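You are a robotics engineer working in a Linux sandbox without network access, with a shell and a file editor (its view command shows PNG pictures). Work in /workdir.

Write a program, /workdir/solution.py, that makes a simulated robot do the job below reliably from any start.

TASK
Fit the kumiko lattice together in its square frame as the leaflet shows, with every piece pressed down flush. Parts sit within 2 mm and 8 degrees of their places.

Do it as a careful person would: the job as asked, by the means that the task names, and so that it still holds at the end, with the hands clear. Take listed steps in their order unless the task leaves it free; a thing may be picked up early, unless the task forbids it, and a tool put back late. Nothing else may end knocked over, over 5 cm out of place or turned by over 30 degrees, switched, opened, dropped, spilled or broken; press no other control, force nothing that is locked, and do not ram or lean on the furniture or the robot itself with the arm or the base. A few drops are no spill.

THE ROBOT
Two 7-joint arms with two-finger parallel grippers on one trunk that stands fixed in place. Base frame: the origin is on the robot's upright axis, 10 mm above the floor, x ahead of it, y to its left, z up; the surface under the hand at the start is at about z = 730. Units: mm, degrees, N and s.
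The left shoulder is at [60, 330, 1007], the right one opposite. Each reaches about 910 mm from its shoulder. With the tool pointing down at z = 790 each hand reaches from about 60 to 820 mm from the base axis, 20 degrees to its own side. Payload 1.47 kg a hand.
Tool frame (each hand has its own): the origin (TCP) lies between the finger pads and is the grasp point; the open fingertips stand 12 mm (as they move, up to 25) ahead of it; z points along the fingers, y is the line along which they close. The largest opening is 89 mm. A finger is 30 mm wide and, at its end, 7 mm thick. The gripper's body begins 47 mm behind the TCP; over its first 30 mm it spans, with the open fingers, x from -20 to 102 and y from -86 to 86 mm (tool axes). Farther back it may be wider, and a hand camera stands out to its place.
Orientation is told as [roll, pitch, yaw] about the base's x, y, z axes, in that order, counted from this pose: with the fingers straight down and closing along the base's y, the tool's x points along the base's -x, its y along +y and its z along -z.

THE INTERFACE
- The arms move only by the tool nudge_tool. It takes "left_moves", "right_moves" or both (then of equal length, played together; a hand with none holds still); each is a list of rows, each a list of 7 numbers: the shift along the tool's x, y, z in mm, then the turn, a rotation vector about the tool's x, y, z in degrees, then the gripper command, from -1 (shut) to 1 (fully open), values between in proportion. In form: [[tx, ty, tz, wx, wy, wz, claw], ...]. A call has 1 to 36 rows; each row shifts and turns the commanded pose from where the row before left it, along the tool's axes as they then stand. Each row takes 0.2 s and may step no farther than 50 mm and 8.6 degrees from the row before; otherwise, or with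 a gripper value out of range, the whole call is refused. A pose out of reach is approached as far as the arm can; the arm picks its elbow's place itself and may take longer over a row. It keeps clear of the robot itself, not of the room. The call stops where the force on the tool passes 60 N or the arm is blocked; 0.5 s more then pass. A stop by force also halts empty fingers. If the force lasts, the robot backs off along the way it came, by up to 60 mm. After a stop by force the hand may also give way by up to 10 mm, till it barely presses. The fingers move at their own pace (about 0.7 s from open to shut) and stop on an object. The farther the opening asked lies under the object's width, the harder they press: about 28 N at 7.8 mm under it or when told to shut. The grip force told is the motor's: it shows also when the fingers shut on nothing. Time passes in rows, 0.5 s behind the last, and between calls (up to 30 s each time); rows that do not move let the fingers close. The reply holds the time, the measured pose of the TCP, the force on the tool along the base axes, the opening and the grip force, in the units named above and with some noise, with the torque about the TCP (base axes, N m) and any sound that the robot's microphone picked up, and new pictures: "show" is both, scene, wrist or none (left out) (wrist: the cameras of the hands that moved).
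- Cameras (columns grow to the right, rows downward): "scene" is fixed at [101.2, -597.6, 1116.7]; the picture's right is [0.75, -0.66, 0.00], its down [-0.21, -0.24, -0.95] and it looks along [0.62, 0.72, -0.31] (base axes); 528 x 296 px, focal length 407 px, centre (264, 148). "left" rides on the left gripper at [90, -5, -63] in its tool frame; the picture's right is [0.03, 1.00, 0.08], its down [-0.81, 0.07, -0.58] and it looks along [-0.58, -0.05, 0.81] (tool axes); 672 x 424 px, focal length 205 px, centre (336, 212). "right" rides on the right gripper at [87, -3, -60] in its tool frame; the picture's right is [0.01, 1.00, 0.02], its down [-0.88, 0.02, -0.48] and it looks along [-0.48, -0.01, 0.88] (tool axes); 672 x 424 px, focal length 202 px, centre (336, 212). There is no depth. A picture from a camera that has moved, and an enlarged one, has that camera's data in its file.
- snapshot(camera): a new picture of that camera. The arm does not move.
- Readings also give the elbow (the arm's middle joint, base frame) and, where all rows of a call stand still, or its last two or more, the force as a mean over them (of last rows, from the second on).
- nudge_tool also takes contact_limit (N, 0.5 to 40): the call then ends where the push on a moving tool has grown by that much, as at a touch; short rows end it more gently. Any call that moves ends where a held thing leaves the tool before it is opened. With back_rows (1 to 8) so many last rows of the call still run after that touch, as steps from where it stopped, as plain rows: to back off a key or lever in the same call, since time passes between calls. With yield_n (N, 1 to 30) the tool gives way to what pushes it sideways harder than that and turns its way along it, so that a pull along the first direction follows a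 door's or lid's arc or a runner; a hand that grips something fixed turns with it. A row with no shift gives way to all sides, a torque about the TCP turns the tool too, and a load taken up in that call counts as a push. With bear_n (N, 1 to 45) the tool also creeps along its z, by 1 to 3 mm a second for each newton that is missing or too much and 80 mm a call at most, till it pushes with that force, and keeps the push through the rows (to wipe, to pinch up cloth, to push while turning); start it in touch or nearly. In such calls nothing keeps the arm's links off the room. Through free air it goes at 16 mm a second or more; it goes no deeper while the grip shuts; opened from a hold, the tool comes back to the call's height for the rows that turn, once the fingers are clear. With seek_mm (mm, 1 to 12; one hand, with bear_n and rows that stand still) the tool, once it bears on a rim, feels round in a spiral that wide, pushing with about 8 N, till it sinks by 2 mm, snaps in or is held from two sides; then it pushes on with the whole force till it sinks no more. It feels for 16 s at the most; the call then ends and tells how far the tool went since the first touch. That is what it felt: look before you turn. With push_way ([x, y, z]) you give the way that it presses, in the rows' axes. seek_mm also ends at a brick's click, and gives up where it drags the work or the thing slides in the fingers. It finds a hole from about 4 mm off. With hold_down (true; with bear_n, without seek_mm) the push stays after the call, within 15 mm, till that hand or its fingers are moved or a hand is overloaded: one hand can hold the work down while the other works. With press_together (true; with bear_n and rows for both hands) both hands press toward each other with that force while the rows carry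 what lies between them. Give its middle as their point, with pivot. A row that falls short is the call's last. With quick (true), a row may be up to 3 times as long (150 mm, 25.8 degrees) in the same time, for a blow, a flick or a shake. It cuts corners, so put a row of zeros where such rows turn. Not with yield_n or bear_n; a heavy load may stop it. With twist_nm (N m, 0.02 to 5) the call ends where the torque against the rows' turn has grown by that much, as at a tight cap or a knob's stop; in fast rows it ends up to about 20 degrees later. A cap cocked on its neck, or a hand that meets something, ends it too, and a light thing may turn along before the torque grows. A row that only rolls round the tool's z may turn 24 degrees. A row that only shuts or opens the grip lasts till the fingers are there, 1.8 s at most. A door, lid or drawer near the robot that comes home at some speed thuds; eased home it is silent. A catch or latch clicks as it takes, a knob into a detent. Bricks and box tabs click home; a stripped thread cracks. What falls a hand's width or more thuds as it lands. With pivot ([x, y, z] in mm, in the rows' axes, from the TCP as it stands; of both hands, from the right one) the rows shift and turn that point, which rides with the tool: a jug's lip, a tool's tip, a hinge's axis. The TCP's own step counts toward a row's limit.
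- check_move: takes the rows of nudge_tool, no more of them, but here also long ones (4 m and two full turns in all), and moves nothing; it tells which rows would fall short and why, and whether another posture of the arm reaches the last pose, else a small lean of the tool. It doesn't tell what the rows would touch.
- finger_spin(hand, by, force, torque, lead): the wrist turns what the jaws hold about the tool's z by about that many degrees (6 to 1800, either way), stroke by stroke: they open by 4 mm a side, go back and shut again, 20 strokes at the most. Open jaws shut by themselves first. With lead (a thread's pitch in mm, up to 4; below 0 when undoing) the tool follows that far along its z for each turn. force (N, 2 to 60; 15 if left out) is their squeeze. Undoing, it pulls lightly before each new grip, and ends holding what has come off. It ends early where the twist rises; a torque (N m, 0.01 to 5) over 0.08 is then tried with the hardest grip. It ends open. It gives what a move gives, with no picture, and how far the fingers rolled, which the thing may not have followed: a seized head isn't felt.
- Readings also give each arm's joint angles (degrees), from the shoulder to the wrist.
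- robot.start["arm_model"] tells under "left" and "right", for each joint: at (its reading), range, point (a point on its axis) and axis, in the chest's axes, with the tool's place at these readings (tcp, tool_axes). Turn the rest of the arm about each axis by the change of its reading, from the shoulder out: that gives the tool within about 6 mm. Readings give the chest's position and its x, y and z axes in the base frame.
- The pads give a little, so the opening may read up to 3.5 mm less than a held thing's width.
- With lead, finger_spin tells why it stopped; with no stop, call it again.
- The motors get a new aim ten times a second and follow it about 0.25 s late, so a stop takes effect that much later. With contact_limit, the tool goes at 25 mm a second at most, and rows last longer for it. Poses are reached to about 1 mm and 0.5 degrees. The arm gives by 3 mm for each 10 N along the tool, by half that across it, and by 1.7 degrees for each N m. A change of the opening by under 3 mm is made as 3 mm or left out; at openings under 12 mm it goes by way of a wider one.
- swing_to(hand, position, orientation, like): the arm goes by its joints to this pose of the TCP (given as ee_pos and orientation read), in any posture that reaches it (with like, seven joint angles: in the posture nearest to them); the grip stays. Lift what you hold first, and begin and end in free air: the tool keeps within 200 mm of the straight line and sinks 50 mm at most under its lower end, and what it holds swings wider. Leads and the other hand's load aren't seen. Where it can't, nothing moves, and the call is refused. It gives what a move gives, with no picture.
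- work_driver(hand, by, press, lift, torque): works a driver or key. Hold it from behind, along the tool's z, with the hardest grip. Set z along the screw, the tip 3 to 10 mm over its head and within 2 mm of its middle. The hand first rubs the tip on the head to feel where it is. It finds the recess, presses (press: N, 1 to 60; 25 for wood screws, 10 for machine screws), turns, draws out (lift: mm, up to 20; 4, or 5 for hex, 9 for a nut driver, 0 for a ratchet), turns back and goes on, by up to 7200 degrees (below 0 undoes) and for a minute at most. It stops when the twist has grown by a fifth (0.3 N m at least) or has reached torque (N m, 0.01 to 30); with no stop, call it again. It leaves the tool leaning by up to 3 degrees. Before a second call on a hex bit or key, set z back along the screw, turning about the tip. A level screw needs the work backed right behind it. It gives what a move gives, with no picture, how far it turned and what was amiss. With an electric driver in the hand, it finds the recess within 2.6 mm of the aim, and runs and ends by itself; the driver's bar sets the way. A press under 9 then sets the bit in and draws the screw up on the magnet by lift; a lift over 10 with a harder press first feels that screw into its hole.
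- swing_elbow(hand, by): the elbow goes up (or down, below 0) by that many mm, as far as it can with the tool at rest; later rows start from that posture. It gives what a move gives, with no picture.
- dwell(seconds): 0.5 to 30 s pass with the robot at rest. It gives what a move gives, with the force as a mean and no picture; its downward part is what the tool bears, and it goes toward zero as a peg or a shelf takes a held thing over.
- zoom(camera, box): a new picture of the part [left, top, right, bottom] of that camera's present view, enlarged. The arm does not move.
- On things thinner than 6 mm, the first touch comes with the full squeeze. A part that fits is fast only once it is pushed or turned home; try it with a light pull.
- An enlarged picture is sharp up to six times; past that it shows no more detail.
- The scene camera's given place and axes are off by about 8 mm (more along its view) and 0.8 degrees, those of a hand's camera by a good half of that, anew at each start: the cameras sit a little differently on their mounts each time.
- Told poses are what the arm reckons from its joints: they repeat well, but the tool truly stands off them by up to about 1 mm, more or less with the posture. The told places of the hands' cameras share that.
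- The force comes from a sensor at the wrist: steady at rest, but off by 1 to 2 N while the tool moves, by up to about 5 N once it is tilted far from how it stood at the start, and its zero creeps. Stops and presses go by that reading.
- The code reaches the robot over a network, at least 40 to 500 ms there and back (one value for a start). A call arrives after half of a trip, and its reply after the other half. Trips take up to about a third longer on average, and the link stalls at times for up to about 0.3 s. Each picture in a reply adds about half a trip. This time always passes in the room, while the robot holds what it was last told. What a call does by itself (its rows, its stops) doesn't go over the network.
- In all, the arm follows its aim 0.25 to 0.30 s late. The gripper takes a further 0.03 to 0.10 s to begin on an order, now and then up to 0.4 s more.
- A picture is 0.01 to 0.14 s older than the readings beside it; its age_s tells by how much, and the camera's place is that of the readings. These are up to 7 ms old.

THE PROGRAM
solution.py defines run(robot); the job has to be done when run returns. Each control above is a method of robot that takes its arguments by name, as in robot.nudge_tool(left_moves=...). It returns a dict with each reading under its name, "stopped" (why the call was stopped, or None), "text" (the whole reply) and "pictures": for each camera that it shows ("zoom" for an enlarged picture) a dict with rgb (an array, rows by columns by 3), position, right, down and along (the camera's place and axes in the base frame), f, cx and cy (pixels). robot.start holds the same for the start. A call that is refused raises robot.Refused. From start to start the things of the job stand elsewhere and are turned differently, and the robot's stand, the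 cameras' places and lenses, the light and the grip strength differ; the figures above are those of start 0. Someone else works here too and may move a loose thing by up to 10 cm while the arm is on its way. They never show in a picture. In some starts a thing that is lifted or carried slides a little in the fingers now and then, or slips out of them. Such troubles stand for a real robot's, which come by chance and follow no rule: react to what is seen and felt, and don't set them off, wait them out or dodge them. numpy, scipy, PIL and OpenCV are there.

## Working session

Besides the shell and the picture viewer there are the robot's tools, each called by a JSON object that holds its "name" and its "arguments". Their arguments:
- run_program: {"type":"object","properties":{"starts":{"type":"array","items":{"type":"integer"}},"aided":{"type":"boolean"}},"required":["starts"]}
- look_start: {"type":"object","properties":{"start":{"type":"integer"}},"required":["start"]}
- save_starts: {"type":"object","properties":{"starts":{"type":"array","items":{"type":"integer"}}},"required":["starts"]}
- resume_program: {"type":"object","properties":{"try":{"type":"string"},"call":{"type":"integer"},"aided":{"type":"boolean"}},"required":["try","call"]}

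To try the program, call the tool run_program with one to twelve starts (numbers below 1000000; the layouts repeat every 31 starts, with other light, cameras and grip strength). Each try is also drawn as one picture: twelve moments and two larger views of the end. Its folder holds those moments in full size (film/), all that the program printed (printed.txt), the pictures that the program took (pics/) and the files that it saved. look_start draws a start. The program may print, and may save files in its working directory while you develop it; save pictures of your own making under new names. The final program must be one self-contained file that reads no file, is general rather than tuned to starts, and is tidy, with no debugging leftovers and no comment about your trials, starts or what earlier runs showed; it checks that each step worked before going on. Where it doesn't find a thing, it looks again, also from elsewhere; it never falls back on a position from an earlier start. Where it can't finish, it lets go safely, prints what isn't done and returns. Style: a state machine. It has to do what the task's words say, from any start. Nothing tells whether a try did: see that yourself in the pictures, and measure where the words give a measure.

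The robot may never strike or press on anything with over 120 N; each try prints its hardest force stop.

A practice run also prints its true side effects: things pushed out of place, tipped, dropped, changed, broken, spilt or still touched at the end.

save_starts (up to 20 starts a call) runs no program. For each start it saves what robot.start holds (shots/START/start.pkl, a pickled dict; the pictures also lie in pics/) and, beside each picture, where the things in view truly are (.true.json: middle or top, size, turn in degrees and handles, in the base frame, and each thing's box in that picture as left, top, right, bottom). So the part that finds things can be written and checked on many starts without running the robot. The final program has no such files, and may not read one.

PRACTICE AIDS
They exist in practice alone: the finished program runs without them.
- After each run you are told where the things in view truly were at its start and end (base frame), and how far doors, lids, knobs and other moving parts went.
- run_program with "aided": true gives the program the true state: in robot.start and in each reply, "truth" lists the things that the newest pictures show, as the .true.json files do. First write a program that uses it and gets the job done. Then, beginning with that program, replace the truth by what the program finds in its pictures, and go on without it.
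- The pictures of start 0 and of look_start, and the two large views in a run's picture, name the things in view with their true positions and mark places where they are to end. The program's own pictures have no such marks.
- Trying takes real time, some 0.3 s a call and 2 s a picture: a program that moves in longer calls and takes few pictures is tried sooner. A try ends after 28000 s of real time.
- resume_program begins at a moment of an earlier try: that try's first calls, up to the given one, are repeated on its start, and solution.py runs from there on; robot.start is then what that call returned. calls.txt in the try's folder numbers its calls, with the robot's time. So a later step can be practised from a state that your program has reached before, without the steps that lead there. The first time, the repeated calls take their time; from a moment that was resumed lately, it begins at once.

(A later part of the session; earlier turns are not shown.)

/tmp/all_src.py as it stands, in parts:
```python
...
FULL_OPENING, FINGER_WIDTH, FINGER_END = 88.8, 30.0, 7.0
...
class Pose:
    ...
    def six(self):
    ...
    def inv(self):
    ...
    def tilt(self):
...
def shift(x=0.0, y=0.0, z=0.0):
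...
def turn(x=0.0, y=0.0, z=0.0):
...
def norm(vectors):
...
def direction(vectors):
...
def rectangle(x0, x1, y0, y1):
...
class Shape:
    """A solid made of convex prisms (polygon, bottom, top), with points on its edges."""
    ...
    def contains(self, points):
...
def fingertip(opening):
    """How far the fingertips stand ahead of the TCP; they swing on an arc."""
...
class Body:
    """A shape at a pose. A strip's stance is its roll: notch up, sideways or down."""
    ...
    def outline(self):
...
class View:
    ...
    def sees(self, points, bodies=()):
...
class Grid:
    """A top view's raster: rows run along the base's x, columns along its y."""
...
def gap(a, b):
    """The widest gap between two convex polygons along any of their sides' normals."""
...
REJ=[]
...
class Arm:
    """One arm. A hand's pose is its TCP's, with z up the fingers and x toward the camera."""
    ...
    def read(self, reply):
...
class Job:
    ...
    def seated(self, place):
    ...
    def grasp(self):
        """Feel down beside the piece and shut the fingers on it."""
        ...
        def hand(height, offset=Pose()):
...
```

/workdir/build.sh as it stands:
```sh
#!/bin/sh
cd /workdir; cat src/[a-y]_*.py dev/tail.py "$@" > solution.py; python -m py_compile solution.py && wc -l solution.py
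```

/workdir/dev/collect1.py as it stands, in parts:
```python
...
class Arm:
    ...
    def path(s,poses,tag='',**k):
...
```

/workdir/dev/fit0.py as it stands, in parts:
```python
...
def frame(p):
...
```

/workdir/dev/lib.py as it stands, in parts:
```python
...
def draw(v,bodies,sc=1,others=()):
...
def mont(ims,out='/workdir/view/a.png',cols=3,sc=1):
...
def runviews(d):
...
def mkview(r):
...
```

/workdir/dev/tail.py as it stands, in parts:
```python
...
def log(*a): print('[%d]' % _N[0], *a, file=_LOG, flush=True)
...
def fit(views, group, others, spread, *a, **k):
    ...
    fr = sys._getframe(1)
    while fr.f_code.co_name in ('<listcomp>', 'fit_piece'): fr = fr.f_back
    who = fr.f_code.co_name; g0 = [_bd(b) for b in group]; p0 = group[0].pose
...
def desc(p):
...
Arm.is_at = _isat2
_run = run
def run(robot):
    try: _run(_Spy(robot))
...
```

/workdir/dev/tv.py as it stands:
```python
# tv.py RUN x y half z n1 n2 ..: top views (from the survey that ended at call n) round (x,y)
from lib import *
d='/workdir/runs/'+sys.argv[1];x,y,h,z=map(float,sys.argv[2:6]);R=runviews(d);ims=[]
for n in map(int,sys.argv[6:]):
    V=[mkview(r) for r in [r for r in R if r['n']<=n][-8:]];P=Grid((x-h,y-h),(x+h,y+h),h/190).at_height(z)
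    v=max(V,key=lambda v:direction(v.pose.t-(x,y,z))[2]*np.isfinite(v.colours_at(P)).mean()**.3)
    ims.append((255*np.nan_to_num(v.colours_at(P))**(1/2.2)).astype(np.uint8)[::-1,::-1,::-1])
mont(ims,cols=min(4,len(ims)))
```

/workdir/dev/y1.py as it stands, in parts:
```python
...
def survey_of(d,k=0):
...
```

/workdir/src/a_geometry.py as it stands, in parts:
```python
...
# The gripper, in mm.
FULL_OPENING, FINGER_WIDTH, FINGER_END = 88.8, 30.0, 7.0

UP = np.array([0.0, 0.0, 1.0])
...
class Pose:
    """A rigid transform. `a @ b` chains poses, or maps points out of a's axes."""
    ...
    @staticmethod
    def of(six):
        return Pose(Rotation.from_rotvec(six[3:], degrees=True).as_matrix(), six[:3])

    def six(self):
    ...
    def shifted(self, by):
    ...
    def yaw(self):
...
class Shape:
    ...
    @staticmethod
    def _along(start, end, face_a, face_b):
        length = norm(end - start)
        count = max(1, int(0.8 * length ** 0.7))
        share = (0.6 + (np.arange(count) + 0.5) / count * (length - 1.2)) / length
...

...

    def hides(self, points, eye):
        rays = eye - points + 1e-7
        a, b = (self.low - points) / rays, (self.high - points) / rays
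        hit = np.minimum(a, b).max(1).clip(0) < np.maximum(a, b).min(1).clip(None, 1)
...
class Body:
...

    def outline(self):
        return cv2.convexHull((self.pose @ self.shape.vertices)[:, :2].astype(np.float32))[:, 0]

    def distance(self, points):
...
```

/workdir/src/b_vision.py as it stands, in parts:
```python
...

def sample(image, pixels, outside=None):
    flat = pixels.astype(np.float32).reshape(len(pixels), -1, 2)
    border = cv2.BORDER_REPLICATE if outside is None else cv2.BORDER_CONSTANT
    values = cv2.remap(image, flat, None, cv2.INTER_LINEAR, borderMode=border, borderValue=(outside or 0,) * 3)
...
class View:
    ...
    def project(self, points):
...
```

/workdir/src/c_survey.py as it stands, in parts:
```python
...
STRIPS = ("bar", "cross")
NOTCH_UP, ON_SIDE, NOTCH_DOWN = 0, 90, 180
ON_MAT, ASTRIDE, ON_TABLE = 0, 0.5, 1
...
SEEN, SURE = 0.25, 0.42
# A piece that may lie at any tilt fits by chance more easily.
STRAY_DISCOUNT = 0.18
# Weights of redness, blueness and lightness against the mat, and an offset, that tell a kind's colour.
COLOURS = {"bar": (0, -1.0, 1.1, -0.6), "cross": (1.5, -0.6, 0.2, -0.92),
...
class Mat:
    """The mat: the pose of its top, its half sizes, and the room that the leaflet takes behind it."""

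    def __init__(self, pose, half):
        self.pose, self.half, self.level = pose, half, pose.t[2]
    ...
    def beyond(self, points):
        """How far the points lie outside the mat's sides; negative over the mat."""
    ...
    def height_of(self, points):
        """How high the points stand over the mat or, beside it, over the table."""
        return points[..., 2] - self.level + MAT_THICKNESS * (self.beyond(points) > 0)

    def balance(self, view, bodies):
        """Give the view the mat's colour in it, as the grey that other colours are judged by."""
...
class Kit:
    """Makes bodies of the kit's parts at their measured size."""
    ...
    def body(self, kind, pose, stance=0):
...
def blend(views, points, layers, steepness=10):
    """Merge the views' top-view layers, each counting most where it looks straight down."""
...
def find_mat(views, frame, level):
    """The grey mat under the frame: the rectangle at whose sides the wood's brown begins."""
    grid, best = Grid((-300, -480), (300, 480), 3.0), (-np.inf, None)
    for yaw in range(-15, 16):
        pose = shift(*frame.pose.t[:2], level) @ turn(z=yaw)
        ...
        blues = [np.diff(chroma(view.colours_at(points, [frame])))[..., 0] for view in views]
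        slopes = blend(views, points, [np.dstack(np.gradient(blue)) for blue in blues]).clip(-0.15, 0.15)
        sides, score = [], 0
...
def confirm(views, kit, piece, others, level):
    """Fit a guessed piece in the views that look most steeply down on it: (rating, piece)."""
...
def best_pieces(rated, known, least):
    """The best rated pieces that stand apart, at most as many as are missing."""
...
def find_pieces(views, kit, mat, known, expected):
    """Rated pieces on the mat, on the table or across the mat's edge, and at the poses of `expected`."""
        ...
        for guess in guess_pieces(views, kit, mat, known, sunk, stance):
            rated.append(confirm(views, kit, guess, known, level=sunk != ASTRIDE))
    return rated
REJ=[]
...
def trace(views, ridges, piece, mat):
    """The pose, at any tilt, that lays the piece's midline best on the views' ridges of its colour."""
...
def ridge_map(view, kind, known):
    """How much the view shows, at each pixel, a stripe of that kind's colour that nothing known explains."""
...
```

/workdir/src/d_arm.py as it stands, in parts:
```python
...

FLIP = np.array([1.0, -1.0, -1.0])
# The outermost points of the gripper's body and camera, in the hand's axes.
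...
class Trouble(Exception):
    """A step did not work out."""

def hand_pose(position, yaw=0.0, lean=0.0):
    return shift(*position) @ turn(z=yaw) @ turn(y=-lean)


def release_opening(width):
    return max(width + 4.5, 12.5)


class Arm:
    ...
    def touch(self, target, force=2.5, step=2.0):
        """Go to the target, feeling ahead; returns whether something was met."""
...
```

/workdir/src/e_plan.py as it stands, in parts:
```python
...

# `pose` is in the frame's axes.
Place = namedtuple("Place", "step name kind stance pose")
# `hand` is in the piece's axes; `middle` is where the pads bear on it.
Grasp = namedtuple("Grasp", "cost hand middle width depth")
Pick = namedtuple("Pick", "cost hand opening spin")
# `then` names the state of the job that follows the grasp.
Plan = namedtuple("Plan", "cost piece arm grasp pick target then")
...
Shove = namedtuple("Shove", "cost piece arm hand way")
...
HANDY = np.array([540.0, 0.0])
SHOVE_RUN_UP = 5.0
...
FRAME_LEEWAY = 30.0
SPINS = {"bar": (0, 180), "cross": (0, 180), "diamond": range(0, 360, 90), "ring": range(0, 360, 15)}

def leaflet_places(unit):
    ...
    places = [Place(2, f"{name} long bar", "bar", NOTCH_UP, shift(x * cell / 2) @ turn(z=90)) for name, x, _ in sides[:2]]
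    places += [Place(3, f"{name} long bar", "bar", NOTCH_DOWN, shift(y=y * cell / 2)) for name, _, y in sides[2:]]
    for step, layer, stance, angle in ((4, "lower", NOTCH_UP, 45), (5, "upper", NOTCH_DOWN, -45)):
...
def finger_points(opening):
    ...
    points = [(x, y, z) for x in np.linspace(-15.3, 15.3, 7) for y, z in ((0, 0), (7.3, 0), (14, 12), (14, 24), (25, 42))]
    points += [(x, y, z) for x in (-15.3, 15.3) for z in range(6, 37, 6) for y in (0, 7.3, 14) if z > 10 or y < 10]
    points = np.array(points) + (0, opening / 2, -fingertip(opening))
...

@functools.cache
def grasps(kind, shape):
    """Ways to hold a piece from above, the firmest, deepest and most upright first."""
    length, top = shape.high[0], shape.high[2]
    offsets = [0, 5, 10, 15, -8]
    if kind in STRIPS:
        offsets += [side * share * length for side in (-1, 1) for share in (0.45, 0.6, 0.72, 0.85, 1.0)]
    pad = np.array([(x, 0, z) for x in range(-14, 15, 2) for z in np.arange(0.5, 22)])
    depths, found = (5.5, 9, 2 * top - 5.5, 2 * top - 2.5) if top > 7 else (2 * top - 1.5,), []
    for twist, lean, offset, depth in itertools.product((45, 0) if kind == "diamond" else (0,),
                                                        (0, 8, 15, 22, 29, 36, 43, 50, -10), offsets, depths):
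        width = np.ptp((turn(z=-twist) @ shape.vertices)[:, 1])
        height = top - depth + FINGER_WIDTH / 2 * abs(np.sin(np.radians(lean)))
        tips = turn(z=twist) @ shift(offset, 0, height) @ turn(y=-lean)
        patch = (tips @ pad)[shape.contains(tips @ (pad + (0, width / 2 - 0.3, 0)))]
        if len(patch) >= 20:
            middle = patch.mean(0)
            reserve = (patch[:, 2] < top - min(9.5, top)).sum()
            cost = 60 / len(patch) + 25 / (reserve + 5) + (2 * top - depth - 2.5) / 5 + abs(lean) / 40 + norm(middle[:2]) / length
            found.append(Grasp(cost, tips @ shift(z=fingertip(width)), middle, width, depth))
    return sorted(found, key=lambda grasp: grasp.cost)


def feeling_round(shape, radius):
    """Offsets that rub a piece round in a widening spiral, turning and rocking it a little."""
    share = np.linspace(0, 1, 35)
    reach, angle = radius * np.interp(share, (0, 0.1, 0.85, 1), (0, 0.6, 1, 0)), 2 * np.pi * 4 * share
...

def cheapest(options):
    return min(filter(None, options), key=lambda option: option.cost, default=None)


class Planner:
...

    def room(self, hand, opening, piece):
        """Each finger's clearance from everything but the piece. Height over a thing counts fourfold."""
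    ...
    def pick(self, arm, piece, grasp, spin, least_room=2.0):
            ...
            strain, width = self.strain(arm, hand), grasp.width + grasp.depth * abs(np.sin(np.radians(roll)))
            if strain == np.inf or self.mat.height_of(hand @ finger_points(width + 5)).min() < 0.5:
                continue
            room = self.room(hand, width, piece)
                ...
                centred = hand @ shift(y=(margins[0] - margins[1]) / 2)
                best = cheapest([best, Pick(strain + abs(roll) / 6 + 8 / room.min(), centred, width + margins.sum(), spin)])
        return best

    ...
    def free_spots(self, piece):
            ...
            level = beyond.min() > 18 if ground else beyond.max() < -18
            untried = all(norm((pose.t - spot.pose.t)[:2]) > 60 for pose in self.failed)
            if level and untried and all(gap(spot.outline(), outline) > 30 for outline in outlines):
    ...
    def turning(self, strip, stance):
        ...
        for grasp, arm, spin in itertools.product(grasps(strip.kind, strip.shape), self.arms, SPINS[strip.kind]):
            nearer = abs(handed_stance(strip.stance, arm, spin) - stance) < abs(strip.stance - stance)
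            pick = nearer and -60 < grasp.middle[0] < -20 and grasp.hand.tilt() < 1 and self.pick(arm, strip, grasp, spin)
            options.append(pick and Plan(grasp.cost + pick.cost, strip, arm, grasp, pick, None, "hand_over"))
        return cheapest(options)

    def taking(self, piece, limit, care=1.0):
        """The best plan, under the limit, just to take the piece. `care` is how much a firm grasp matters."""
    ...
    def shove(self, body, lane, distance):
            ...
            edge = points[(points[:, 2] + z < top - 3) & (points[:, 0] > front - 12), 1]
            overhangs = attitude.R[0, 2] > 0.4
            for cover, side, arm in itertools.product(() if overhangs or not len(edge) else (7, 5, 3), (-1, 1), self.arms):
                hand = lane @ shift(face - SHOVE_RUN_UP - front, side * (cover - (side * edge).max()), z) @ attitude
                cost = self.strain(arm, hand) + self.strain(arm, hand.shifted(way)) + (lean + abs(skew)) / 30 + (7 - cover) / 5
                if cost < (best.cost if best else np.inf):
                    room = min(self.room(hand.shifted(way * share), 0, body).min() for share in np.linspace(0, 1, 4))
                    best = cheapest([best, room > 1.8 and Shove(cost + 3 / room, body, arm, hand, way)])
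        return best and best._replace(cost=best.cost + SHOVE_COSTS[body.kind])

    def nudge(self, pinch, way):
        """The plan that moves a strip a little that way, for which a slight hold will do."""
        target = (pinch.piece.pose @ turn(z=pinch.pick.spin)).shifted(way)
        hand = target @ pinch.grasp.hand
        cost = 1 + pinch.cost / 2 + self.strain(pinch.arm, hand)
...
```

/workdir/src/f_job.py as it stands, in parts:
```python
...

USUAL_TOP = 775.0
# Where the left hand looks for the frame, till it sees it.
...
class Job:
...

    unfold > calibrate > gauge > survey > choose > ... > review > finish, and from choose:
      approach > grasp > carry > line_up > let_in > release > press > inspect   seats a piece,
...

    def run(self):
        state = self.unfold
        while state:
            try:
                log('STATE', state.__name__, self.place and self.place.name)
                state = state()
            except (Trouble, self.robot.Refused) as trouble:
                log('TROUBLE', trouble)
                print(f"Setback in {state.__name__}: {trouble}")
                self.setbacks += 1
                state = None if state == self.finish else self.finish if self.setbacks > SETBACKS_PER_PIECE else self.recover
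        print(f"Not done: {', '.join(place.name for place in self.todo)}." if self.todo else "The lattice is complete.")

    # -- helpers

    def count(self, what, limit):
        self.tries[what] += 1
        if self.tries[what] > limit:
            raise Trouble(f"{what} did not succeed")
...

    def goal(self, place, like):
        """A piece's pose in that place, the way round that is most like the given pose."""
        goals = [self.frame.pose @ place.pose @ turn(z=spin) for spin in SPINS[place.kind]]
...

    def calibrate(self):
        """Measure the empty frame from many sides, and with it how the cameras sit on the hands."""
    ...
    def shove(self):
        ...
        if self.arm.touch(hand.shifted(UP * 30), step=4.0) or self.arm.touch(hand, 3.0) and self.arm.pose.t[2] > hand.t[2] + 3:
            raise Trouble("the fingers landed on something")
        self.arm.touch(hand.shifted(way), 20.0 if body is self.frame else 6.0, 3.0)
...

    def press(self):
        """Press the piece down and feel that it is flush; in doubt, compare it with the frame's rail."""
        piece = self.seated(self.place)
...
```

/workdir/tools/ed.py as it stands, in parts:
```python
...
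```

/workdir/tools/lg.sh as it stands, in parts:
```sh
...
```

```bash
cd /workdir; tools/lg.sh 021_start253 380 410 | grep -v "fit \| \. " | cut -c1-150; cd dev; python tv.py 021_start253 720 -280 170 755 356 379 433; cp ../view/a.png ../view/b.png; python tv.py 021_start248 540 -70 110 742 886 946 980; python -c "
import cv2,numpy as np
a,b=cv2.imread('../view/b.png'),cv2.imread('../view/a.png');w=min(a.shape[1],b.shape[1]);cv2.imwrite('../view/a.png',np.vstack([a[:,:w],b[:,:w]]))"
```

```text
[380] found 11 [('c' 180 0.55) ('c' 180 0.54) ('c' 180 0.51)] [('c' 90 0.2) ('c' 90 0.13)]
[380] STATE choose near left lower cross piece
[380] STATE begin near left lower cross piece
[380] STATE approach near left lower cross piece
[380] plan R l43 d14 m0 c3.7 op 15.6 at [ 800.5 -301.3 752.8 0. -0. -3.5]
[384] RES seen 0.67
[384] STATE grasp near left lower cross piece
[389] STATE carry near left lower cross piece
[391] STATE line_up near left lower cross piece
[393] held vs plan [-0.4 0.55 -0.73 0.02 -0.34 -0.01] off [-1.54 1.31 21.81 -0.14 -0.43 -0.1 ]
[393] STATE let_in near left lower cross piece
[395] RES sank to [ 0.57 0.55 1.05 -0.22 0.17 0.43] 0.0 3.0
[395] STATE release near left lower cross piece
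[397] STATE press near left lower cross piece
[401] RES press 0.1
[406] RES press 0.4
[408] STATE inspect near left lower cross piece
[410] RES inspect [-0.08 -0.21 -0.07 -0.05 0.8 -0.43] 0.70
[410] STATE choose near left lower cross piece
[410] TROUBLE there is no way to take a piece for the near right lower cross piece
[410] STATE recover near left lower cross piece
```

View /workdir/view/a.png

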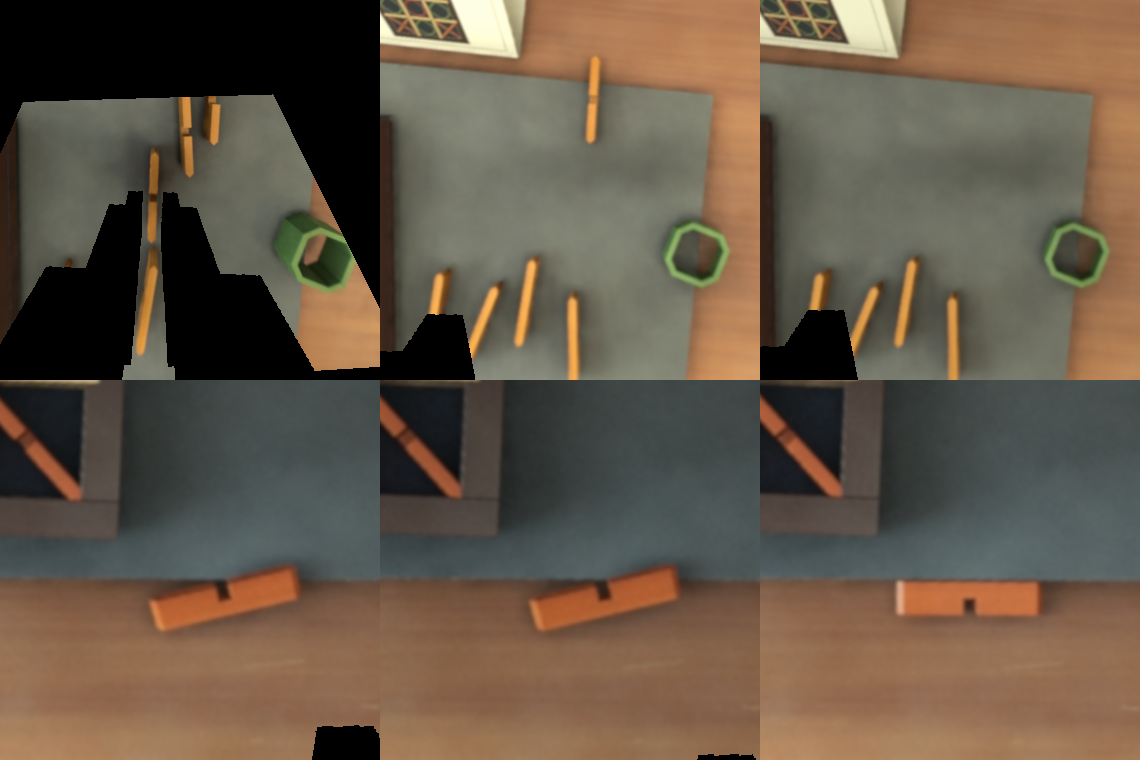

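```bash
cd /workdir; tools/lg.sh 021_start248 947 957 | grep -v "fit " | cut -c1-140; python - <<'EOF'
import sys;sys.path.insert(0,'tools')
from ed import edit
edit('src/e_plan.py',(('@functools.cache','def feeling_round'),'''@functools.cache
def grasps(kind, shape):
    """Ways to hold a piece from above, the firmest, deepest and most upright first."""
    length, _, top = shape.high
    flat = top < 7
    twists = (45, 0) if kind == "diamond" else (0, BY_THE_TIPS) if kind == "cross" and flat else (0,)
    offsets = [0, 5, 10, 15, -8]
    if kind in STRIPS:
        offsets += [side * share * length for side in (-1, 1) for share in (0.45, 0.6, 0.72, 0.85, 1.0)]
    depths = (2 * top - 1.2,) if flat else (5.5, 9, 2 * top - 5.5, 2 * top - 2.5)
    pad, found = np.array([(x, 0, z) for x in range(-14, 15, 2) for z in np.arange(0.5, 22)]), []
    for twist, lean, offset, depth in itertools.product(twists, LEANS, offsets, depths):
        width = np.ptp((turn(z=-twist) @ shape.vertices)[:, 1])
        height = top - depth + FINGER_WIDTH / 2 * abs(np.sin(np.radians(lean)))
        tips = turn(z=twist) @ shift(offset, 0, height) @ turn(y=-lean)
        inset, risk = (4.0, 3.0) if twist == BY_THE_TIPS else (0.3, 0.0)
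        patch = (tips @ pad)[shape.contains(tips @ (pad + (0, width / 2 - inset, 0)))]
        if len(patch) >= 20:
            middle, reserve = patch.mean(0), (patch[:, 2] < top - min(9.5, top)).sum()
            risk += 60 / len(patch) + 25 / (reserve + 5) + (2 * top - depth - 2.5) / 5
            risk += abs(lean) / 40 + norm(middle[:2]) / length
            found.append(Grasp(risk, tips @ shift(z=fingertip(width)), middle, width, depth))
    return sorted(found, key=lambda grasp: grasp.cost)


'''),
('SPINS = {','''# The hand's leans in a grasp, and the twist at which it takes a toppled cross piece from end to end.
LEANS, BY_THE_TIPS = (0, 8, 15, 22, 29, 36, 43, 50, -10), 90
SPINS = {'''),
('''            if strain == np.inf or self.mat.height_of(hand @ finger_points(width + 5)).min() < 0.5:
''','''            if strain == np.inf or self.grounds(hand, width + 2):
'''),
('''                best = cheapest([best, Pick(strain + abs(roll) / 6 + 8 / room.min(), centred, width + margins.sum(), spin)])
''','''                opening = min(width + margins.sum(), FULL_OPENING)
                best = cheapest([best, Pick(strain + abs(roll) / 6 + 8 / room.min(), centred, opening, spin)])
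'''),
('''    def room(self''','''    def grounds(self, hand, opening):
        """Whether a finger would touch the mat or the table."""
        return self.mat.height_of(hand @ finger_points(opening)).min() < 0.5

    def room(self'''),
('''                if cost < (best.cost if best else np.inf):
''','''                if cost < (best.cost if best else np.inf) and not self.grounds(hand, 0):
'''))
edit('src/c_survey.py',('Grid((-300, -480), (300, 480), 3.0)','Grid((-300, -480), (300, 480), 2.0)'),('for yaw in range(-15, 16):','for yaw in np.arange(-12, 12.1, 0.5):'),
('.clip(-0.15, 0.15)','.clip(-0.12, 0.12)'),('40:-40','60:-60'),('55:-55','80:-80'),('(self.beyond(points) > 0)','(self.beyond(points) > 2.5)'))
EOF
cd dev; cat > z9.py <<'EOF'
# z9.py RUN n ndone : survey that ended at n -> plans for on-side pieces
from y1 import *
exec(open('tail.py').read().split('def desc')[1].split('_isat')[0].join(['def desc','']))
run,n,nd=sys.argv[1],*map(int,sys.argv[2:4])
d='/workdir/runs/'+run;kit,fr,mat,_=survey_of(d);R=runviews(d);print(mat.pose.six(),mat.half)
V=[mkview(r) for r in [r for r in R if r['n']<=n][-8:]]
known=[fr]+[kit.body(p.kind,fr.pose@p.pose,p.stance) for p in leaflet_places(kit.unit)[:nd]]
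for v in V: mat.balance(v,known)
L=best_pieces(find_pieces(V,kit,mat,known,[]),known,SURE)
class RB: start=pickle.load(open('/workdir/shots/0/start.pkl','rb'))
arms=[Arm(RB,h) for h in('left','right')]
for a in arms: a.obstacles=[mat.leaflet]
P=Planner(arms,mat,fr.pose.t,known,L,[])
for b in L:
  if b.stance==90:
    print(b.pose.six(),mat.beyond(b.pose@b.shape.vertices).min())
    for p in (P.turning(b,0),P.clearing(b)): print(p and (desc(p),p.grasp.middle if isinstance(p,Plan) else ''))
    M=Body('mat',Shape([(rectangle(-mat.half[0],mat.half[0],-mat.half[1],mat.half[1]),-9,0)]),mat.pose)
    W=sorted([v for v in V if v.sees(b.pose@b.shape.top_edges[:,0],known).mean()>.5],key=lambda v:-direction(v.pose.t-b.pose.t)[2])
    mont([draw(W[0],[b,M],1,known)],out=f'/tmp/{run}.png',cols=1)
EOF
python z9.py 021_start248 980 11 > /tmp/a.out 2>&1 & python z9.py 021_start253 433 7; wait; cat /tmp/a.out; python -c "
import cv2,numpy as np
cv2.imwrite('../view/a.png',np.hstack([cv2.imread(f'/tmp/021_start{s}.png') for s in (248,253)]))"
```

```text
[947] found 6 [('d' 0 0.63) ('r' 0 0.63) ('c' 90 0.51)] [('c' 180 0.28) ('c' 180 0.23)]
[947] STATE choose near left upper cross piece
[947] STATE begin near left upper cross piece
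[947] STATE approach near left upper cross piece
[947] plan R l8 d5 m-28 c4.2 op 28.1 at [522.8 -90.8 739. -4.8 2.5 104.9]
[948] . l 10 t 2062.2 [520.7 219.6 980.1] [-0.1 -0.2 -179.7] F [-0.1 0.0 -0.4] op 88.8 g 0.0 
[949] . l swing 0 t 2064.4 [410.3 349.7 999.9] [0.2 0.1 -180.0] F [-0.2 -0.2 -0.3] op 88.8 g 0.0 
[950] . r 20 t 2069.5 [529.2 -116.8 788.8] [0.8 3.1 -75.1] F [0.4 0.0 0.0] op 28.1 g 0.0 
[951] RES seen 0.57
[951] STATE grasp near left upper cross piece
[952] . r 2 t 2070.8 [526.6 -116.8 788.3] [6.4 3.8 -74.8] F [0.7 -0.2 0.2] op 28.1 g 0.0 
[953] . r 3 {3.0} t 2072.1 [527.7 -118.0 777.0] [6.7 4.1 -74.2] F [0.4 -0.3 0.0] op 28.1 g 0.1 
[954] . r 5 {3.0} t 2073.8 [529.2 -118.0 768.3] [6.3 3.8 -74.8] F [0.4 -0.3 0.0] op 28.1 g 0.0 
[955] . r 2 t 2075.2 [529.3 -118.0 768.4] [6.3 3.8 -74.8] F [0.5 -0.3 0.5] op 20.0 g 27.8 
[956] . r 4 t 2076.7 [528.7 -118.0 776.2] [6.3 3.8 -74.8] F [0.5 -0.4 -0.1] op 20.0 g 27.8 
[956] STATE choose near left upper cross piece
[956] STATE relay near left upper cross piece
[957] . r 22 t 2078.5 [535.3 -113.3 820.0] [5.6 4.4 -87.9] F [0.7 -0.3 0.0] op 0.0 g 22.6 S 6: the held thing left the tool; 
[957] TROUBLE the piece slipped out of the fingers
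[957] STATE recover near left upper cross piece
[683.92 -23.95 743.97   0.     0.    -5.5 ] [161. 375.]
[515.29  12.2  738.74   2.47   1.75  85.06] 1.215820698440325
None
None
[691.04  74.05 739.61   0.     0.    -0.5 ] [158. 370.]
[521.97 -82.64 733.09  -4.6    1.13 -89.75] -0.5721266753567988
None
None
```

View /workdir/view/a.png

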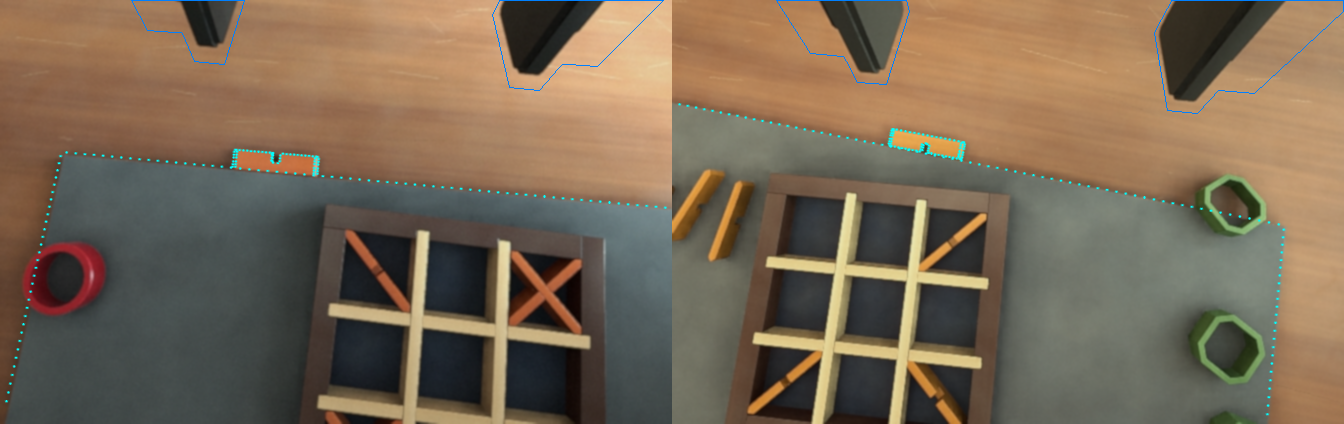

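```bash
cd /workdir; python - <<'EOF'
import sys;sys.path.insert(0,'tools')
from ed import edit
edit('src/e_plan.py',('(2 * top - 1.2,) if flat','(2 * top - 1.2, 2 * top - 2.2) if flat'))
edit('src/c_survey.py',('''            rated.append(confirm(views, kit, guess, known, level=sunk != ASTRIDE))
''','''            rating, piece = confirm(views, kit, guess, known, level=sunk != ASTRIDE)
            rated.append((rating - ASTRIDE_DISCOUNT * (sunk == ASTRIDE), piece))
'''),('''# A piece that may lie at any tilt fits by chance more easily.
STRAY_DISCOUNT = 0.18
''','''# A piece that may lie across the mat's edge, or at any tilt, fits by chance more easily.
ASTRIDE_DISCOUNT, STRAY_DISCOUNT = 0.07, 0.18
'''))
EOF
cd dev; python z9.py 021_start248 980 11 > /tmp/a.out 2>&1 & python z9.py 021_start253 433 7; wait; cat /tmp/a.out
```

```text
[683.92 -23.95 743.97   0.     0.    -5.5 ] [161. 375.]
[515.26  12.07 738.27   0.01   0.    85.14] 1.3022872576937061
None
('L l0 d5 m0 c6.0 op 86.3 at [515.3  12.1 738.3   0.    0.   85.1]', array([-0.  , -1.  ,  0.42]))
[691.04  74.05 739.61   0.     0.    -0.5 ] [158. 370.]
[522.29 -82.51 734.18  -0.01   0.01 -89.83] -0.6508310455959645
None
('R l29 d6 m0 c10.3 op 88.8 at [522.3 -82.5 734.2  -0.    0.  -89.8]', array([-0.  , -5.15,  1.5 ]))
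```

```bash
cd /workdir; cp -r src /tmp/src_before_tidy; python - <<'EOF'
import re
for f in ('c_survey','d_arm','f_job'):
    p=f'src/{f}.py';L=open(p).read().split('\n')
    L=[l for l in L if not re.match(r'\s*(log\(|piece\.info = |elif apart: REJ|REJ=\[\])',l)]
    open(p,'w').write('\n'.join(L))
s=open('dev/tail.py').read()
s=s.replace("_run = run\n",'''def _state(name):
    f = getattr(Job, name)
    @functools.wraps(f)
    def g(self):
        log('STATE', name, self.place and self.place.name); _CUR[:] = [name, self]; _SH.clear()
        if name in ('shove', 'approach'): log('plan', desc(self.plan))
        try: r = f(self)
        except Exception as e:
            log('TROUBLE', e)
            if not isinstance(e, Trouble):
                import traceback; log(traceback.format_exc())
            raise
        if name == 'grasp' and not self.arm.load_width: log('NOTE grasp missed')
        if name == 'line_up': log('held vs plan', (self.plan.grasp.hand @ self.hold.hand.inv()).six(), 'off', (self.target.inv() @ self.piece.pose).six())
        if name == 'let_in': log('RES sank to', (self.target.inv() @ self.arm.pose @ self.hold.hand.inv()).six())
        if name == 'review': log('NOTE review', np.sort(_SH)[:4])
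        return r
    setattr(Job, name, g)
_CUR = [None, None]; _SH = []
for _n in 'unfold calibrate gauge survey choose shove approach grasp nudge relay set_down hand_over carry line_up let_in release press inspect recover review finish'.split(): _state(_n)
def _after(owner, name, hook):
    f = owner[name] if isinstance(owner, dict) else getattr(owner, name)
    def g(*a, **k):
        r = f(*a, **k); hook(r, *a); return r
    owner.__setitem__(name, g) if isinstance(owner, dict) else setattr(owner, name, g)
def _found(r, rated, known, least):
    if least == SURE:
        R = sorted(rated, key=lambda e: -e[0]); D = lambda X: [(p.kind[0], p.stance, round(float(x), 2)) for x, p in X]
        log('found', len(r), D([e for e in R if e[1] in r][-3:]), D([e for e in R if all(gap(e[1].outline(), p.outline()) > -2 for p in r)][:2]))
_G = globals()
_after(Job, 'adopt_calibration', lambda r, s, *a: log('cal', s.kit.unit * 206, s.frame.pose.six(), r))
_after(_G, 'best_pieces', _found)
_after(_G, 'refit', lambda r, v, p, o: p is _CUR[1].plan.piece and log('RES seen %.2f' % r))
_after(_G, 'feeling_round', lambda r, s, radius: log('RES wiggle', radius, 'from %.1f' % _CUR[1].height()))
_after(_G, 'fit_piece', lambda r, v, p, *a: _CUR[0] == 'inspect' and log('RES inspect', (_CUR[1].seated(_CUR[1].place).pose.inv() @ p.pose).six(), '%.2f' % r))
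_after(_G, 'colour_share', lambda r, *a: _SH.append(r))
_after(_G, 'find_strays', lambda r, *a: [log('NOTE stray', p.kind, p.stance, p.pose.t.round(), 'tilt %.0f' % p.pose.tilt(), 'r %.2f' % (x + STRAY_DISCOUNT)) for x, p in r])
_after(Arm, 'press', lambda r, *a: log('RES press %.1f' % r))
_run = run
''').replace("in ('<listcomp>', 'fit_piece')","in ('<listcomp>', 'fit_piece', 'g')")
open('dev/tail.py','w').write(s)
EOF
grep -n "log(\|REJ\|\.info" src/*.py | grep -v "np.log"; cat src/[a-y]_*.py > /tmp/final.py; awk 'length>120{print FILENAME":"FNR": "$0}' src/*.py; python - <<'EOF'
import re,ast
s=open('/tmp/final.py').read();t=ast.parse(s)
names=set(re.findall(r'\b[A-Z][A-Z_]+\b',s))|{n.name for n in ast.walk(t) if isinstance(n,(ast.FunctionDef,ast.ClassDef))}|{'contextlib','functools'}|set(re.findall(r'self\.(\w+)',s))
print([n for n in names if len(re.findall(r'\b'+n+r'\b',s))<2])
EOF
python --version; python -m pyflakes /tmp/final.py
```

```text
src/b_vision.py:176:     `top` is the height at which the frame's top was felt. Also returns how far, in mm, each sighting misses the solution.
src/c_survey.py:168:     colours = [np.log(sample(view.image, view.project(points)) + 0.004) for view in views if view.sees(points[:3], others).all()]
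src/c_survey.py:273:         return blend(views, points, [sample(ridge, view.project(points), np.nan)[..., None] for view, ridge in zip(views, ridges)], 3)[..., 0]
src/c_survey.py:303:             pose = trace(views, [ridge_map(view, kind, [mat.leaflet, *known, *traced]) for view in views], kit.body(kind, None), mat)
src/c_survey.py:305:                 guesses = [kit.body(kind, pose @ turn(x=roll), stance) for roll in (0, 30, -30) for stance in (NOTCH_DOWN, ON_SIDE)]
src/d_arm.py:153:         hands = (hand_pose(point, self.pose.yaw() + twist, lean) @ shift(FINGER_WIDTH / 2 * (lean > 0), 0, fingertip(opening))
src/e_plan.py:32:     places = [Place(2, f"{name} long bar", "bar", NOTCH_UP, shift(x * cell / 2) @ turn(z=90)) for name, x, _ in sides[:2]]
src/e_plan.py:43:     points = [(x, y, z) for x in np.linspace(-15.3, 15.3, 7) for y, z in ((0, 0), (7.3, 0), (14, 12), (14, 24), (25, 42))]
src/e_plan.py:180:             spots.append((norm(pose.t[:2] - HANDY) + 100 * (ground < 0), ground, Body(piece.kind, piece.shape, pose, piece.stance)))
src/e_plan.py:216:             pick = nearer and -60 < grasp.middle[0] < -20 and grasp.hand.tilt() < 1 and self.pick(arm, strip, grasp, spin)
src/e_plan.py:260:             for cover, side, arm in itertools.product(() if overhangs or not len(edge) else (7, 5, 3), (-1, 1), self.arms):
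src/e_plan.py:262:                 cost = self.strain(arm, hand) + self.strain(arm, hand.shifted(way)) + (lean + abs(skew)) / 30 + (7 - cover) / 5
src/f_job.py:11: SURVEY_ROUNDS = [[(-90, 110), (90, 110), (90, 320), (-90, 320)], [(0, 50), (0, 220), (0, 430), (-210, 360), (-210, 120)]]
src/f_job.py:49:                 state = None if state == self.finish else self.finish if self.setbacks > SETBACKS_PER_PIECE else self.recover
src/f_job.py:85:         like = [sum((thing.kind, thing.stance) == (piece.kind, piece.stance) for thing in things) for things in (self.loose, self.todo)]
src/f_job.py:165:             sight(arm, hand_pose(np.r_[rough.t[:2], USUAL_TOP] + np.multiply(offset, (1, arm.side, 1)), yaw * arm.side, lean))
src/f_job.py:239:         for piece in sorted((piece for piece in pieces if piece not in ready), key=lambda piece: piece.stance != ON_SIDE):
src/f_job.py:257:         if self.arm.touch(hand.shifted(UP * 30), step=4.0) or self.arm.touch(hand, 3.0) and self.arm.pose.t[2] > hand.t[2] + 3:
src/f_job.py:325:         giver, taker, meeting = self.arm, self.other(self.arm), shift(HANDY[0] - self.hold.middle[0], 0, self.frame.top() + 55)
src/f_job.py:447:         self.todo = sorted((place for place, share in zip(self.done, shares) if share < 0.25), key=lambda place: place.step)
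['LINE_AA', 'FINGER_END', 'BORDER_REPLICATE', 'INTER_LINEAR', '__matmul__', 'ZYX']
Python 3.13.15
python3.13: No module named pyflakes
```

```bash
cd /workdir; python - <<'EOF'
import sys;sys.path.insert(0,'tools')
from ed import edit
edit('src/a_geometry.py',('FULL_OPENING, FINGER_WIDTH, FINGER_END = 88.8, 30.0, 7.0','FULL_OPENING, FINGER_WIDTH = 88.8, 30.0'),
('''    def of(six):
''','''    def of(six):
        """The pose given by a shift and a rotation vector in degrees."""
'''),
('''    def hides(self, points, eye):
''','''    def hides(self, points, eye):
        """Which of the points the solid hides from the eye."""
'''),
('''    def _along(start, end, face_a, face_b):
''','''    def _along(start, end, face_a, face_b):
        """Samples of an edge: point, direction and the normals of the two faces that meet there."""
'''),
('''    def outline(self):
''','''    def outline(self):
        """The convex outline, seen from above."""
'''))
edit('src/b_vision.py',('''was felt. Also returns how far''','''was felt.
    Also returns how far'''),('def calibrate(','def solve_calibration('),
('''def sample(image, pixels, outside=None):
''','''def sample(image, pixels, outside=None):
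    """The image's values between its pixels; past its border, `outside` or else the border's own."""
'''))
edit('src/c_survey.py',('''    colours = [np.log(sample(view.image, view.project(points)) + 0.004) for view in views if view.sees(points[:3], others).all()]
''','''    colours = [np.log(sample(view.image, view.project(points)) + 0.004)
               for view in views if view.sees(points[:3], others).all()]
'''),
('''        return blend(views, points, [sample(ridge, view.project(points), np.nan)[..., None] for view, ridge in zip(views, ridges)], 3)[..., 0]
''','''        layers = [sample(ridge, view.project(points), np.nan)[..., None] for view, ridge in zip(views, ridges)]
        return blend(views, points, layers, 3)[..., 0]
'''),
(('            pose = trace(views, [ridge_map','            else:'),'''            ridges = [ridge_map(view, kind, [mat.leaflet, *known, *traced]) for view in views]
            pose = trace(views, ridges, kit.body(kind, None), mat)
            if kind in STRIPS:
                guesses = [kit.body(kind, pose @ turn(x=roll), stance)
                           for roll in (0, 30, -30) for stance in (NOTCH_DOWN, ON_SIDE)]
'''))
edit('src/d_arm.py',(('        hands = (hand_pose(point, self.pose.yaw() + twist','\n    def press('),'''        for lean, twist in itertools.product(range(0, 55, 6), (0, 45, -45, 90, -90)):
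            tips = hand_pose(point, self.pose.yaw() + twist, lean)
            hand = tips @ shift(FINGER_WIDTH / 2 if lean else 0, 0, fingertip(opening))
            if self.strain(hand) < np.inf:
                return hand
        return None
'''),
('''def hand_pose(position, yaw=0.0, lean=0.0):
''','''def hand_pose(position, yaw=0.0, lean=0.0):
    """A hand that points down, turned by the yaw and then leaning back from its camera."""
'''),
('''def release_opening(width):
''','''def release_opening(width):
    """The least opening that surely frees a piece of that width."""
'''),
('FLIP = np','# Takes a vector from the hand\'s axes to the tool\'s.\nFLIP = np'))
edit('src/e_plan.py',(('    places = [Place(2','    places += [Place(3'),'''    places = [Place(2, f"{name} long bar", "bar", NOTCH_UP, shift(x * cell / 2) @ turn(z=90))
              for name, x, _ in sides[:2]]
'''),
(('    points = [(x, y, z) for x in np.linspace(-15.3','    points += ['),'''    profile = (0, 0), (7.3, 0), (14, 12), (14, 24), (25, 42)
    points = [(x, y, z) for x in np.linspace(-15.3, 15.3, 7) for y, z in profile]
'''),
(('            spots.append((norm(pose.t','            untried = '),'''            spots.append(Body(piece.kind, piece.shape, pose, piece.stance))
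        spots.sort(key=lambda spot: norm(spot.pose.t[:2] - HANDY) + 100 * (self.mat.beyond(spot.pose.t) > 0))
        for spot in spots:
            beyond = self.mat.beyond(spot.pose @ spot.shape.vertices)
            level = beyond.min() > 18 or beyond.max() < -18
'''),
(('            nearer = abs(handed','        return cheapest(options)'),'''            nearer = abs(handed_stance(strip.stance, arm, spin) - stance) < abs(strip.stance - stance)
            by_its_end = -60 < grasp.middle[0] < -20 and grasp.hand.tilt() < 1
            pick = nearer and by_its_end and self.pick(arm, strip, grasp, spin)
            if pick:
                options.append(Plan(grasp.cost + pick.cost, strip, arm, grasp, pick, None, "hand_over"))
'''),
(('            overhangs = attitude','    def nudge('),'''            overhangs = attitude.R[0, 2] > 0.4
            if overhangs or not len(edge):
                continue
            for cover, side, arm in itertools.product((7, 5, 3), (-1, 1), self.arms):
                hand = lane @ shift(face - SHOVE_RUN_UP - front, side * (cover - (side * edge).max()), z) @ attitude
                cost = self.strain(arm, hand) + self.strain(arm, hand.shifted(way))
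                cost += (lean + abs(skew)) / 30 + (7 - cover) / 5
                if cost < (best.cost if best else np.inf) and not self.grounds(hand, 0):
                    room = min(self.room(hand.shifted(way * share), 0, body).min() for share in np.linspace(0, 1, 4))
                    best = cheapest([best, room > 1.8 and Shove(cost + 3 / room, body, arm, hand, way)])
        return best and best._replace(cost=best.cost + SHOVE_COSTS[body.kind])

'''),
('''def cheapest(options):
''','''def cheapest(options):
    """The cheapest of the options that exist, if any."""
'''),
('# `pose` is in the frame\'s axes.','# Where a piece belongs; `pose` is in the frame\'s axes.'),
('# `hand` is in the piece\'s axes;','# A way to hold a piece; `hand` is in the piece\'s axes, and'),
('Pick = named','# A grasp on a piece where it lies; `hand` is in the base\'s axes.\nPick = named'),
('# `then` names','# A piece is taken and brought to `target`; `then` names'))
edit('src/f_job.py',('(-90, 320)], [(0, 50)','(-90, 320)],\n                 [(0, 50)'),
(('    unfold > calibrate >','    def __init__'),'''    unfold > calibrate > gauge > survey > choose > ... > review > finish, and from choose, by way of begin:
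      approach > grasp > carry > line_up > let_in > release > press > inspect   seats a piece,
      approach > grasp > nudge or relay > set_down                              moves it for a better grasp,
      approach > grasp > hand_over                                              rights a strip that has toppled,
      shove > survey                                                            frees one that is hemmed in.
    Trouble in any state leads to recover; what is held is then set down, and a new survey follows.
    Too much trouble over one piece leads to finish.
    """

'''),
(('    def run(self):','    # -- helpers'),'''    def run(self):
        state = self.unfold
        while state:
            try:
                state = state()
            except (Trouble, self.robot.Refused, ValueError, cv2.error) as trouble:
                print(f"Setback in {state.__name__}: {trouble}")
                if state == self.finish:
                    break
                self.setbacks += 1
                state = self.finish if self.setbacks > SETBACKS_PER_PIECE else self.recover
        if self.todo:
            print(f"Not done: {', '.join(place.name for place in self.todo)}.")
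        else:
            print("The lattice is complete.")

'''),
(('        like = [sum(','\n    def goal'),'''        def alike(things):
            return sum((thing.kind, thing.stance) == (piece.kind, piece.stance) for thing in things)
        return alike(self.loose) > alike(self.todo)
'''),
('''            sight(arm, hand_pose(np.r_[rough.t[:2], USUAL_TOP] + np.multiply(offset, (1, arm.side, 1)), yaw * arm.side, lean))
''','''            position = np.r_[rough.t[:2], USUAL_TOP] + np.multiply(offset, (1, arm.side, 1))
            sight(arm, hand_pose(position, yaw * arm.side, lean))
'''),
('''        for piece in sorted((piece for piece in pieces if piece not in ready), key=lambda piece: piece.stance != ON_SIDE):
            self.plan = piece.kind == kind and planner.turning(piece, stance) or planner.clearing(piece)
''','''        awkward = [piece for piece in pieces if piece not in ready]
        for piece in sorted(awkward, key=lambda piece: piece.stance != ON_SIDE):
            self.plan = (piece.kind == kind and planner.turning(piece, stance)) or planner.clearing(piece)
'''),
(('        if self.arm.touch(hand.shifted(UP * 30), step=4.0) or','            raise Trouble("the fingers landed'),'''        if not self.arm.touch(hand.shifted(UP * 30), step=4.0):
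            self.arm.touch(hand, 3.0)
        if self.arm.pose.t[2] > hand.t[2] + 3:
'''),
('''        giver, taker, meeting = self.arm, self.other(self.arm), shift(''','''        giver, taker = self.arm, self.other(self.arm)
        meeting = shift('''),
('''        self.todo = sorted((place for place, share in zip(self.done, shares) if share < 0.25), key=lambda place: place.step)
''','''        self.todo = [place for place, share in zip(self.done, shares) if share < 0.25]
        self.todo.sort(key=lambda place: place.step)
'''),
('''    def count(self, what, limit):
''','''    def count(self, what, limit):
        """Count a try at something, and give it up after so many."""
'''),
('USUAL_TOP = 775.0','# About how high the frame\'s top is, till it has been measured.\nUSUAL_TOP = 775.0'))
EOF
awk 'length>120{print FILENAME":"FNR": "$0}' src/*.py; ./build.sh
cat > dev/mkresume.py <<'EOF'
# mkresume.py RUN ndone -> dev/resume.py (dev hook: restores calibration and progress, begins with recover)
from y1 import *
d='/workdir/runs/'+sys.argv[1];n=int(sys.argv[2]);kit,fr,mat,_=survey_of(d);R=runviews(d)
M={r['hand']:r['mount'].tolist() for r in R}
L=[l for l in open(d+'/log.txt') if l[0]=='[' and int(l[1:].split(']')[0])<=n]
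done=[a.split('inspect ')[1].strip() for a,b in zip(*[[l for l in L if '] STATE' in l][k:] for k in (0,1)]) if 'STATE inspect' in a and 'choose' in b]
open('resume.py','w').write(f'''

def unfold(self):
    self.kit = Kit({kit.unit}); self.frame = self.kit.body('frame', Pose.of(np.array({fr.pose.six().tolist()}))); self.home = self.frame.pose.t
    self.mat = Mat(Pose.of(np.array({mat.pose.six().tolist()})), np.array({mat.half.tolist()}))
    for a in self.arms: a.mount = Pose.of(np.array({M}[a.name])); a.obstacles = [self.mat.leaflet]
    P = leaflet_places(self.kit.unit); self.done = [p for p in P if p.name in {done}]; self.todo = [p for p in P if p.name not in {done}]
    log('cal', self.kit.unit * 206, self.frame.pose.six())
    return self.recover
Job.unfold = unfold
_run2 = run
def run(robot):
    robot.start.setdefault('pictures', {{}})
    for h in ('left', 'right'): robot.start['pictures'][h] = robot.snapshot(camera=h)['pictures'][h]
    _run2(robot)
''');print(done)
EOF
cd dev; python mkresume.py 021_start253 410; cd ..; ./build.sh dev/resume.py; sed -n 409,412p runs/021_start253/calls.txt | cut -c1-100
```

```text
1838 solution.py
['far long bar', 'near long bar', 'left long bar', 'right long bar', 'far left lower cross piece', 'far right lower cross piece', 'near left lower cross piece']
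1853 solution.py
409 866.4 s nudge_tool
410 866.5 s zoom
411 869.9 s nudge_tool
412 873.1 s nudge_tool
```

{"name": "resume_program", "arguments": {"try": "021_start253", "call": 410}}

```text
start 253: the program ran to its end; ended at 1299 s after 168 calls; force stops 0; side effects: none; picture: runs/023_start253/film.png
truly, at the start (base frame, mm): lattice frame middle [670.0, -8.0, 758.0], turned -89.0 degrees; long bar middle [670.0, 134.0, 752.0], turned -1.0 degrees; long bar middle [677.0, 174.0, 752.0], turned 3.0 degrees; long bar middle [719.0, 197.0, 752.0], turned -175.0 degrees; long bar middle [690.0, 255.0, 752.0], turned -179.0 degrees; cross piece middle [720.0, -166.0, 752.0], turned -11.0 degrees; cross piece middle [717.0, -247.0, 752.0], turned -2.0 degrees; cross piece middle [772.0, -276.0, 752.0], turned -178.0 degrees; cross piece middle [799.0, -301.0, 752.0], turned 176.0 degrees; cross piece middle [609.0, -161.0, 752.0], turned 171.0 degrees; cross piece middle [599.0, -201.0, 752.0], turned 158.0 degrees; cross piece middle [621.0, -242.0, 752.0], turned 170.0 degrees; cross piece middle [587.0, -283.0, 752.0], turned -179.0 degrees; green diamond middle [546.0, 309.0, 751.0], turned 170.0 degrees; green diamond middle [663.0, -393.0, 752.0], turned -157.0 degrees; green diamond middle [755.0, 319.0, 752.0], turned -59.0 degrees
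truly, at the end (base frame, mm): lattice frame middle [670.0, -7.0, 758.0], turned -89.0 degrees; long bar middle [702.0, -7.0, 763.0], turned -89.0 degrees; long bar middle [638.0, -8.0, 763.0], turned -89.0 degrees; long bar middle [670.0, 25.0, 763.0], turned -179.0 degrees; long bar middle [671.0, -40.0, 763.0], turned -179.0 degrees; cross piece middle [733.0, 58.0, 763.0], turned 47.0 degrees; cross piece middle [735.0, -72.0, 763.0], turned -44.0 degrees; cross piece middle [515.0, 12.0, 739.0], turned -95.0 degrees; cross piece middle [605.0, 56.0, 763.0], turned 135.0 degrees; cross piece middle [609.0, -161.0, 752.0], turned 171.0 degrees; cross piece middle [599.0, -201.0, 752.0], turned 158.0 degrees; cross piece middle [621.0, -241.0, 752.0], turned 170.0 degrees; cross piece middle [587.0, -283.0, 752.0], turned -179.0 degrees; green diamond middle [546.0, 309.0, 751.0], turned 171.0 degrees; green diamond middle [663.0, -393.0, 752.0], turned -157.0 degrees; green diamond middle [670.0, 305.0, 752.0], turned -168.0 degrees
Setback in choose: there is no way to take a piece for the near right lower cross piece
Setback in choose: there is no way to take a piece for the near right lower cross piece
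Setback in choose: there is no way to take a piece for the near right lower cross piece
Setback in choose: there is no way to take a piece for the near right lower cross piece
Setback in choose: there is no way to take a piece for the near right lower cross piece
Setback in choose: there is no way to take a piece for the near right lower cross piece
Setback in choose: there is no way to take a piece for the near right lower cross piece
Not done: near right lower cross piece, far left upper cross piece, far right upper cross piece, near left upper cross piece, near right upper cross piece, far diamond, near diamond, left diamond, right diamond, ring.
```

```bash
cd /workdir; grep "found" runs/023_start253/log.txt | cut -c1-150 | head -3; cd dev; sed -i "s|^d='/workdir/runs/'+run;kit,fr,mat,_=survey_of(d)|d='/workdir/runs/'+run;kit,fr,mat,_=survey_of('/workdir/runs/'+sys.argv[4] if len(sys.argv)>4 else d)|; s|^L=best_pieces(find_pieces(V,kit,mat,known,\[\]),known,SURE)|C=find_pieces(V,kit,mat,known,[]);L=best_pieces(C,known,SURE);[print('%.2f'%r,b.pose.six()) for r,b in C if b.stance==90 and r>.35]|" z9.py; N=$(grep -m1 found ../runs/023_start253/log.txt | cut -d] -f1 | cut -c2-); python z9.py 023_start253 $N 7 021_start253
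```

```text
[23] found 10 [('c', 180, 0.54), ('c', 180, 0.52), ('c', 180, 0.49)] [('c', 180, 0.36), ('c', 90, 0.22)]
[48] found 10 [('c', 180, 0.54), ('c', 180, 0.53), ('c', 180, 0.5)] [('c', 180, 0.37), ('c', 90, 0.21)]
[70] found 10 [('c', 180, 0.53), ('c', 180, 0.53), ('c', 180, 0.51)] [('c', 180, 0.22), ('c', 180, 0.21)]
[683.92 -23.95 743.97   0.     0.    -5.5 ] [161. 375.]
0.49 [516.87  13.83 747.25   0.02   0.    85.54]
0.59 [515.34  12.25 738.94   3.54   3.01  85.02]
0.65 [515.29  12.07 738.27   0.01   0.    85.09]
[515.29  12.07 738.27   0.01   0.    85.09] 1.30080003304181
None
('L l0 d5 m0 c6.0 op 86.3 at [515.3  12.1 738.3   0.    0.   85.1]', array([-0.  , -1.  ,  0.42]))
```

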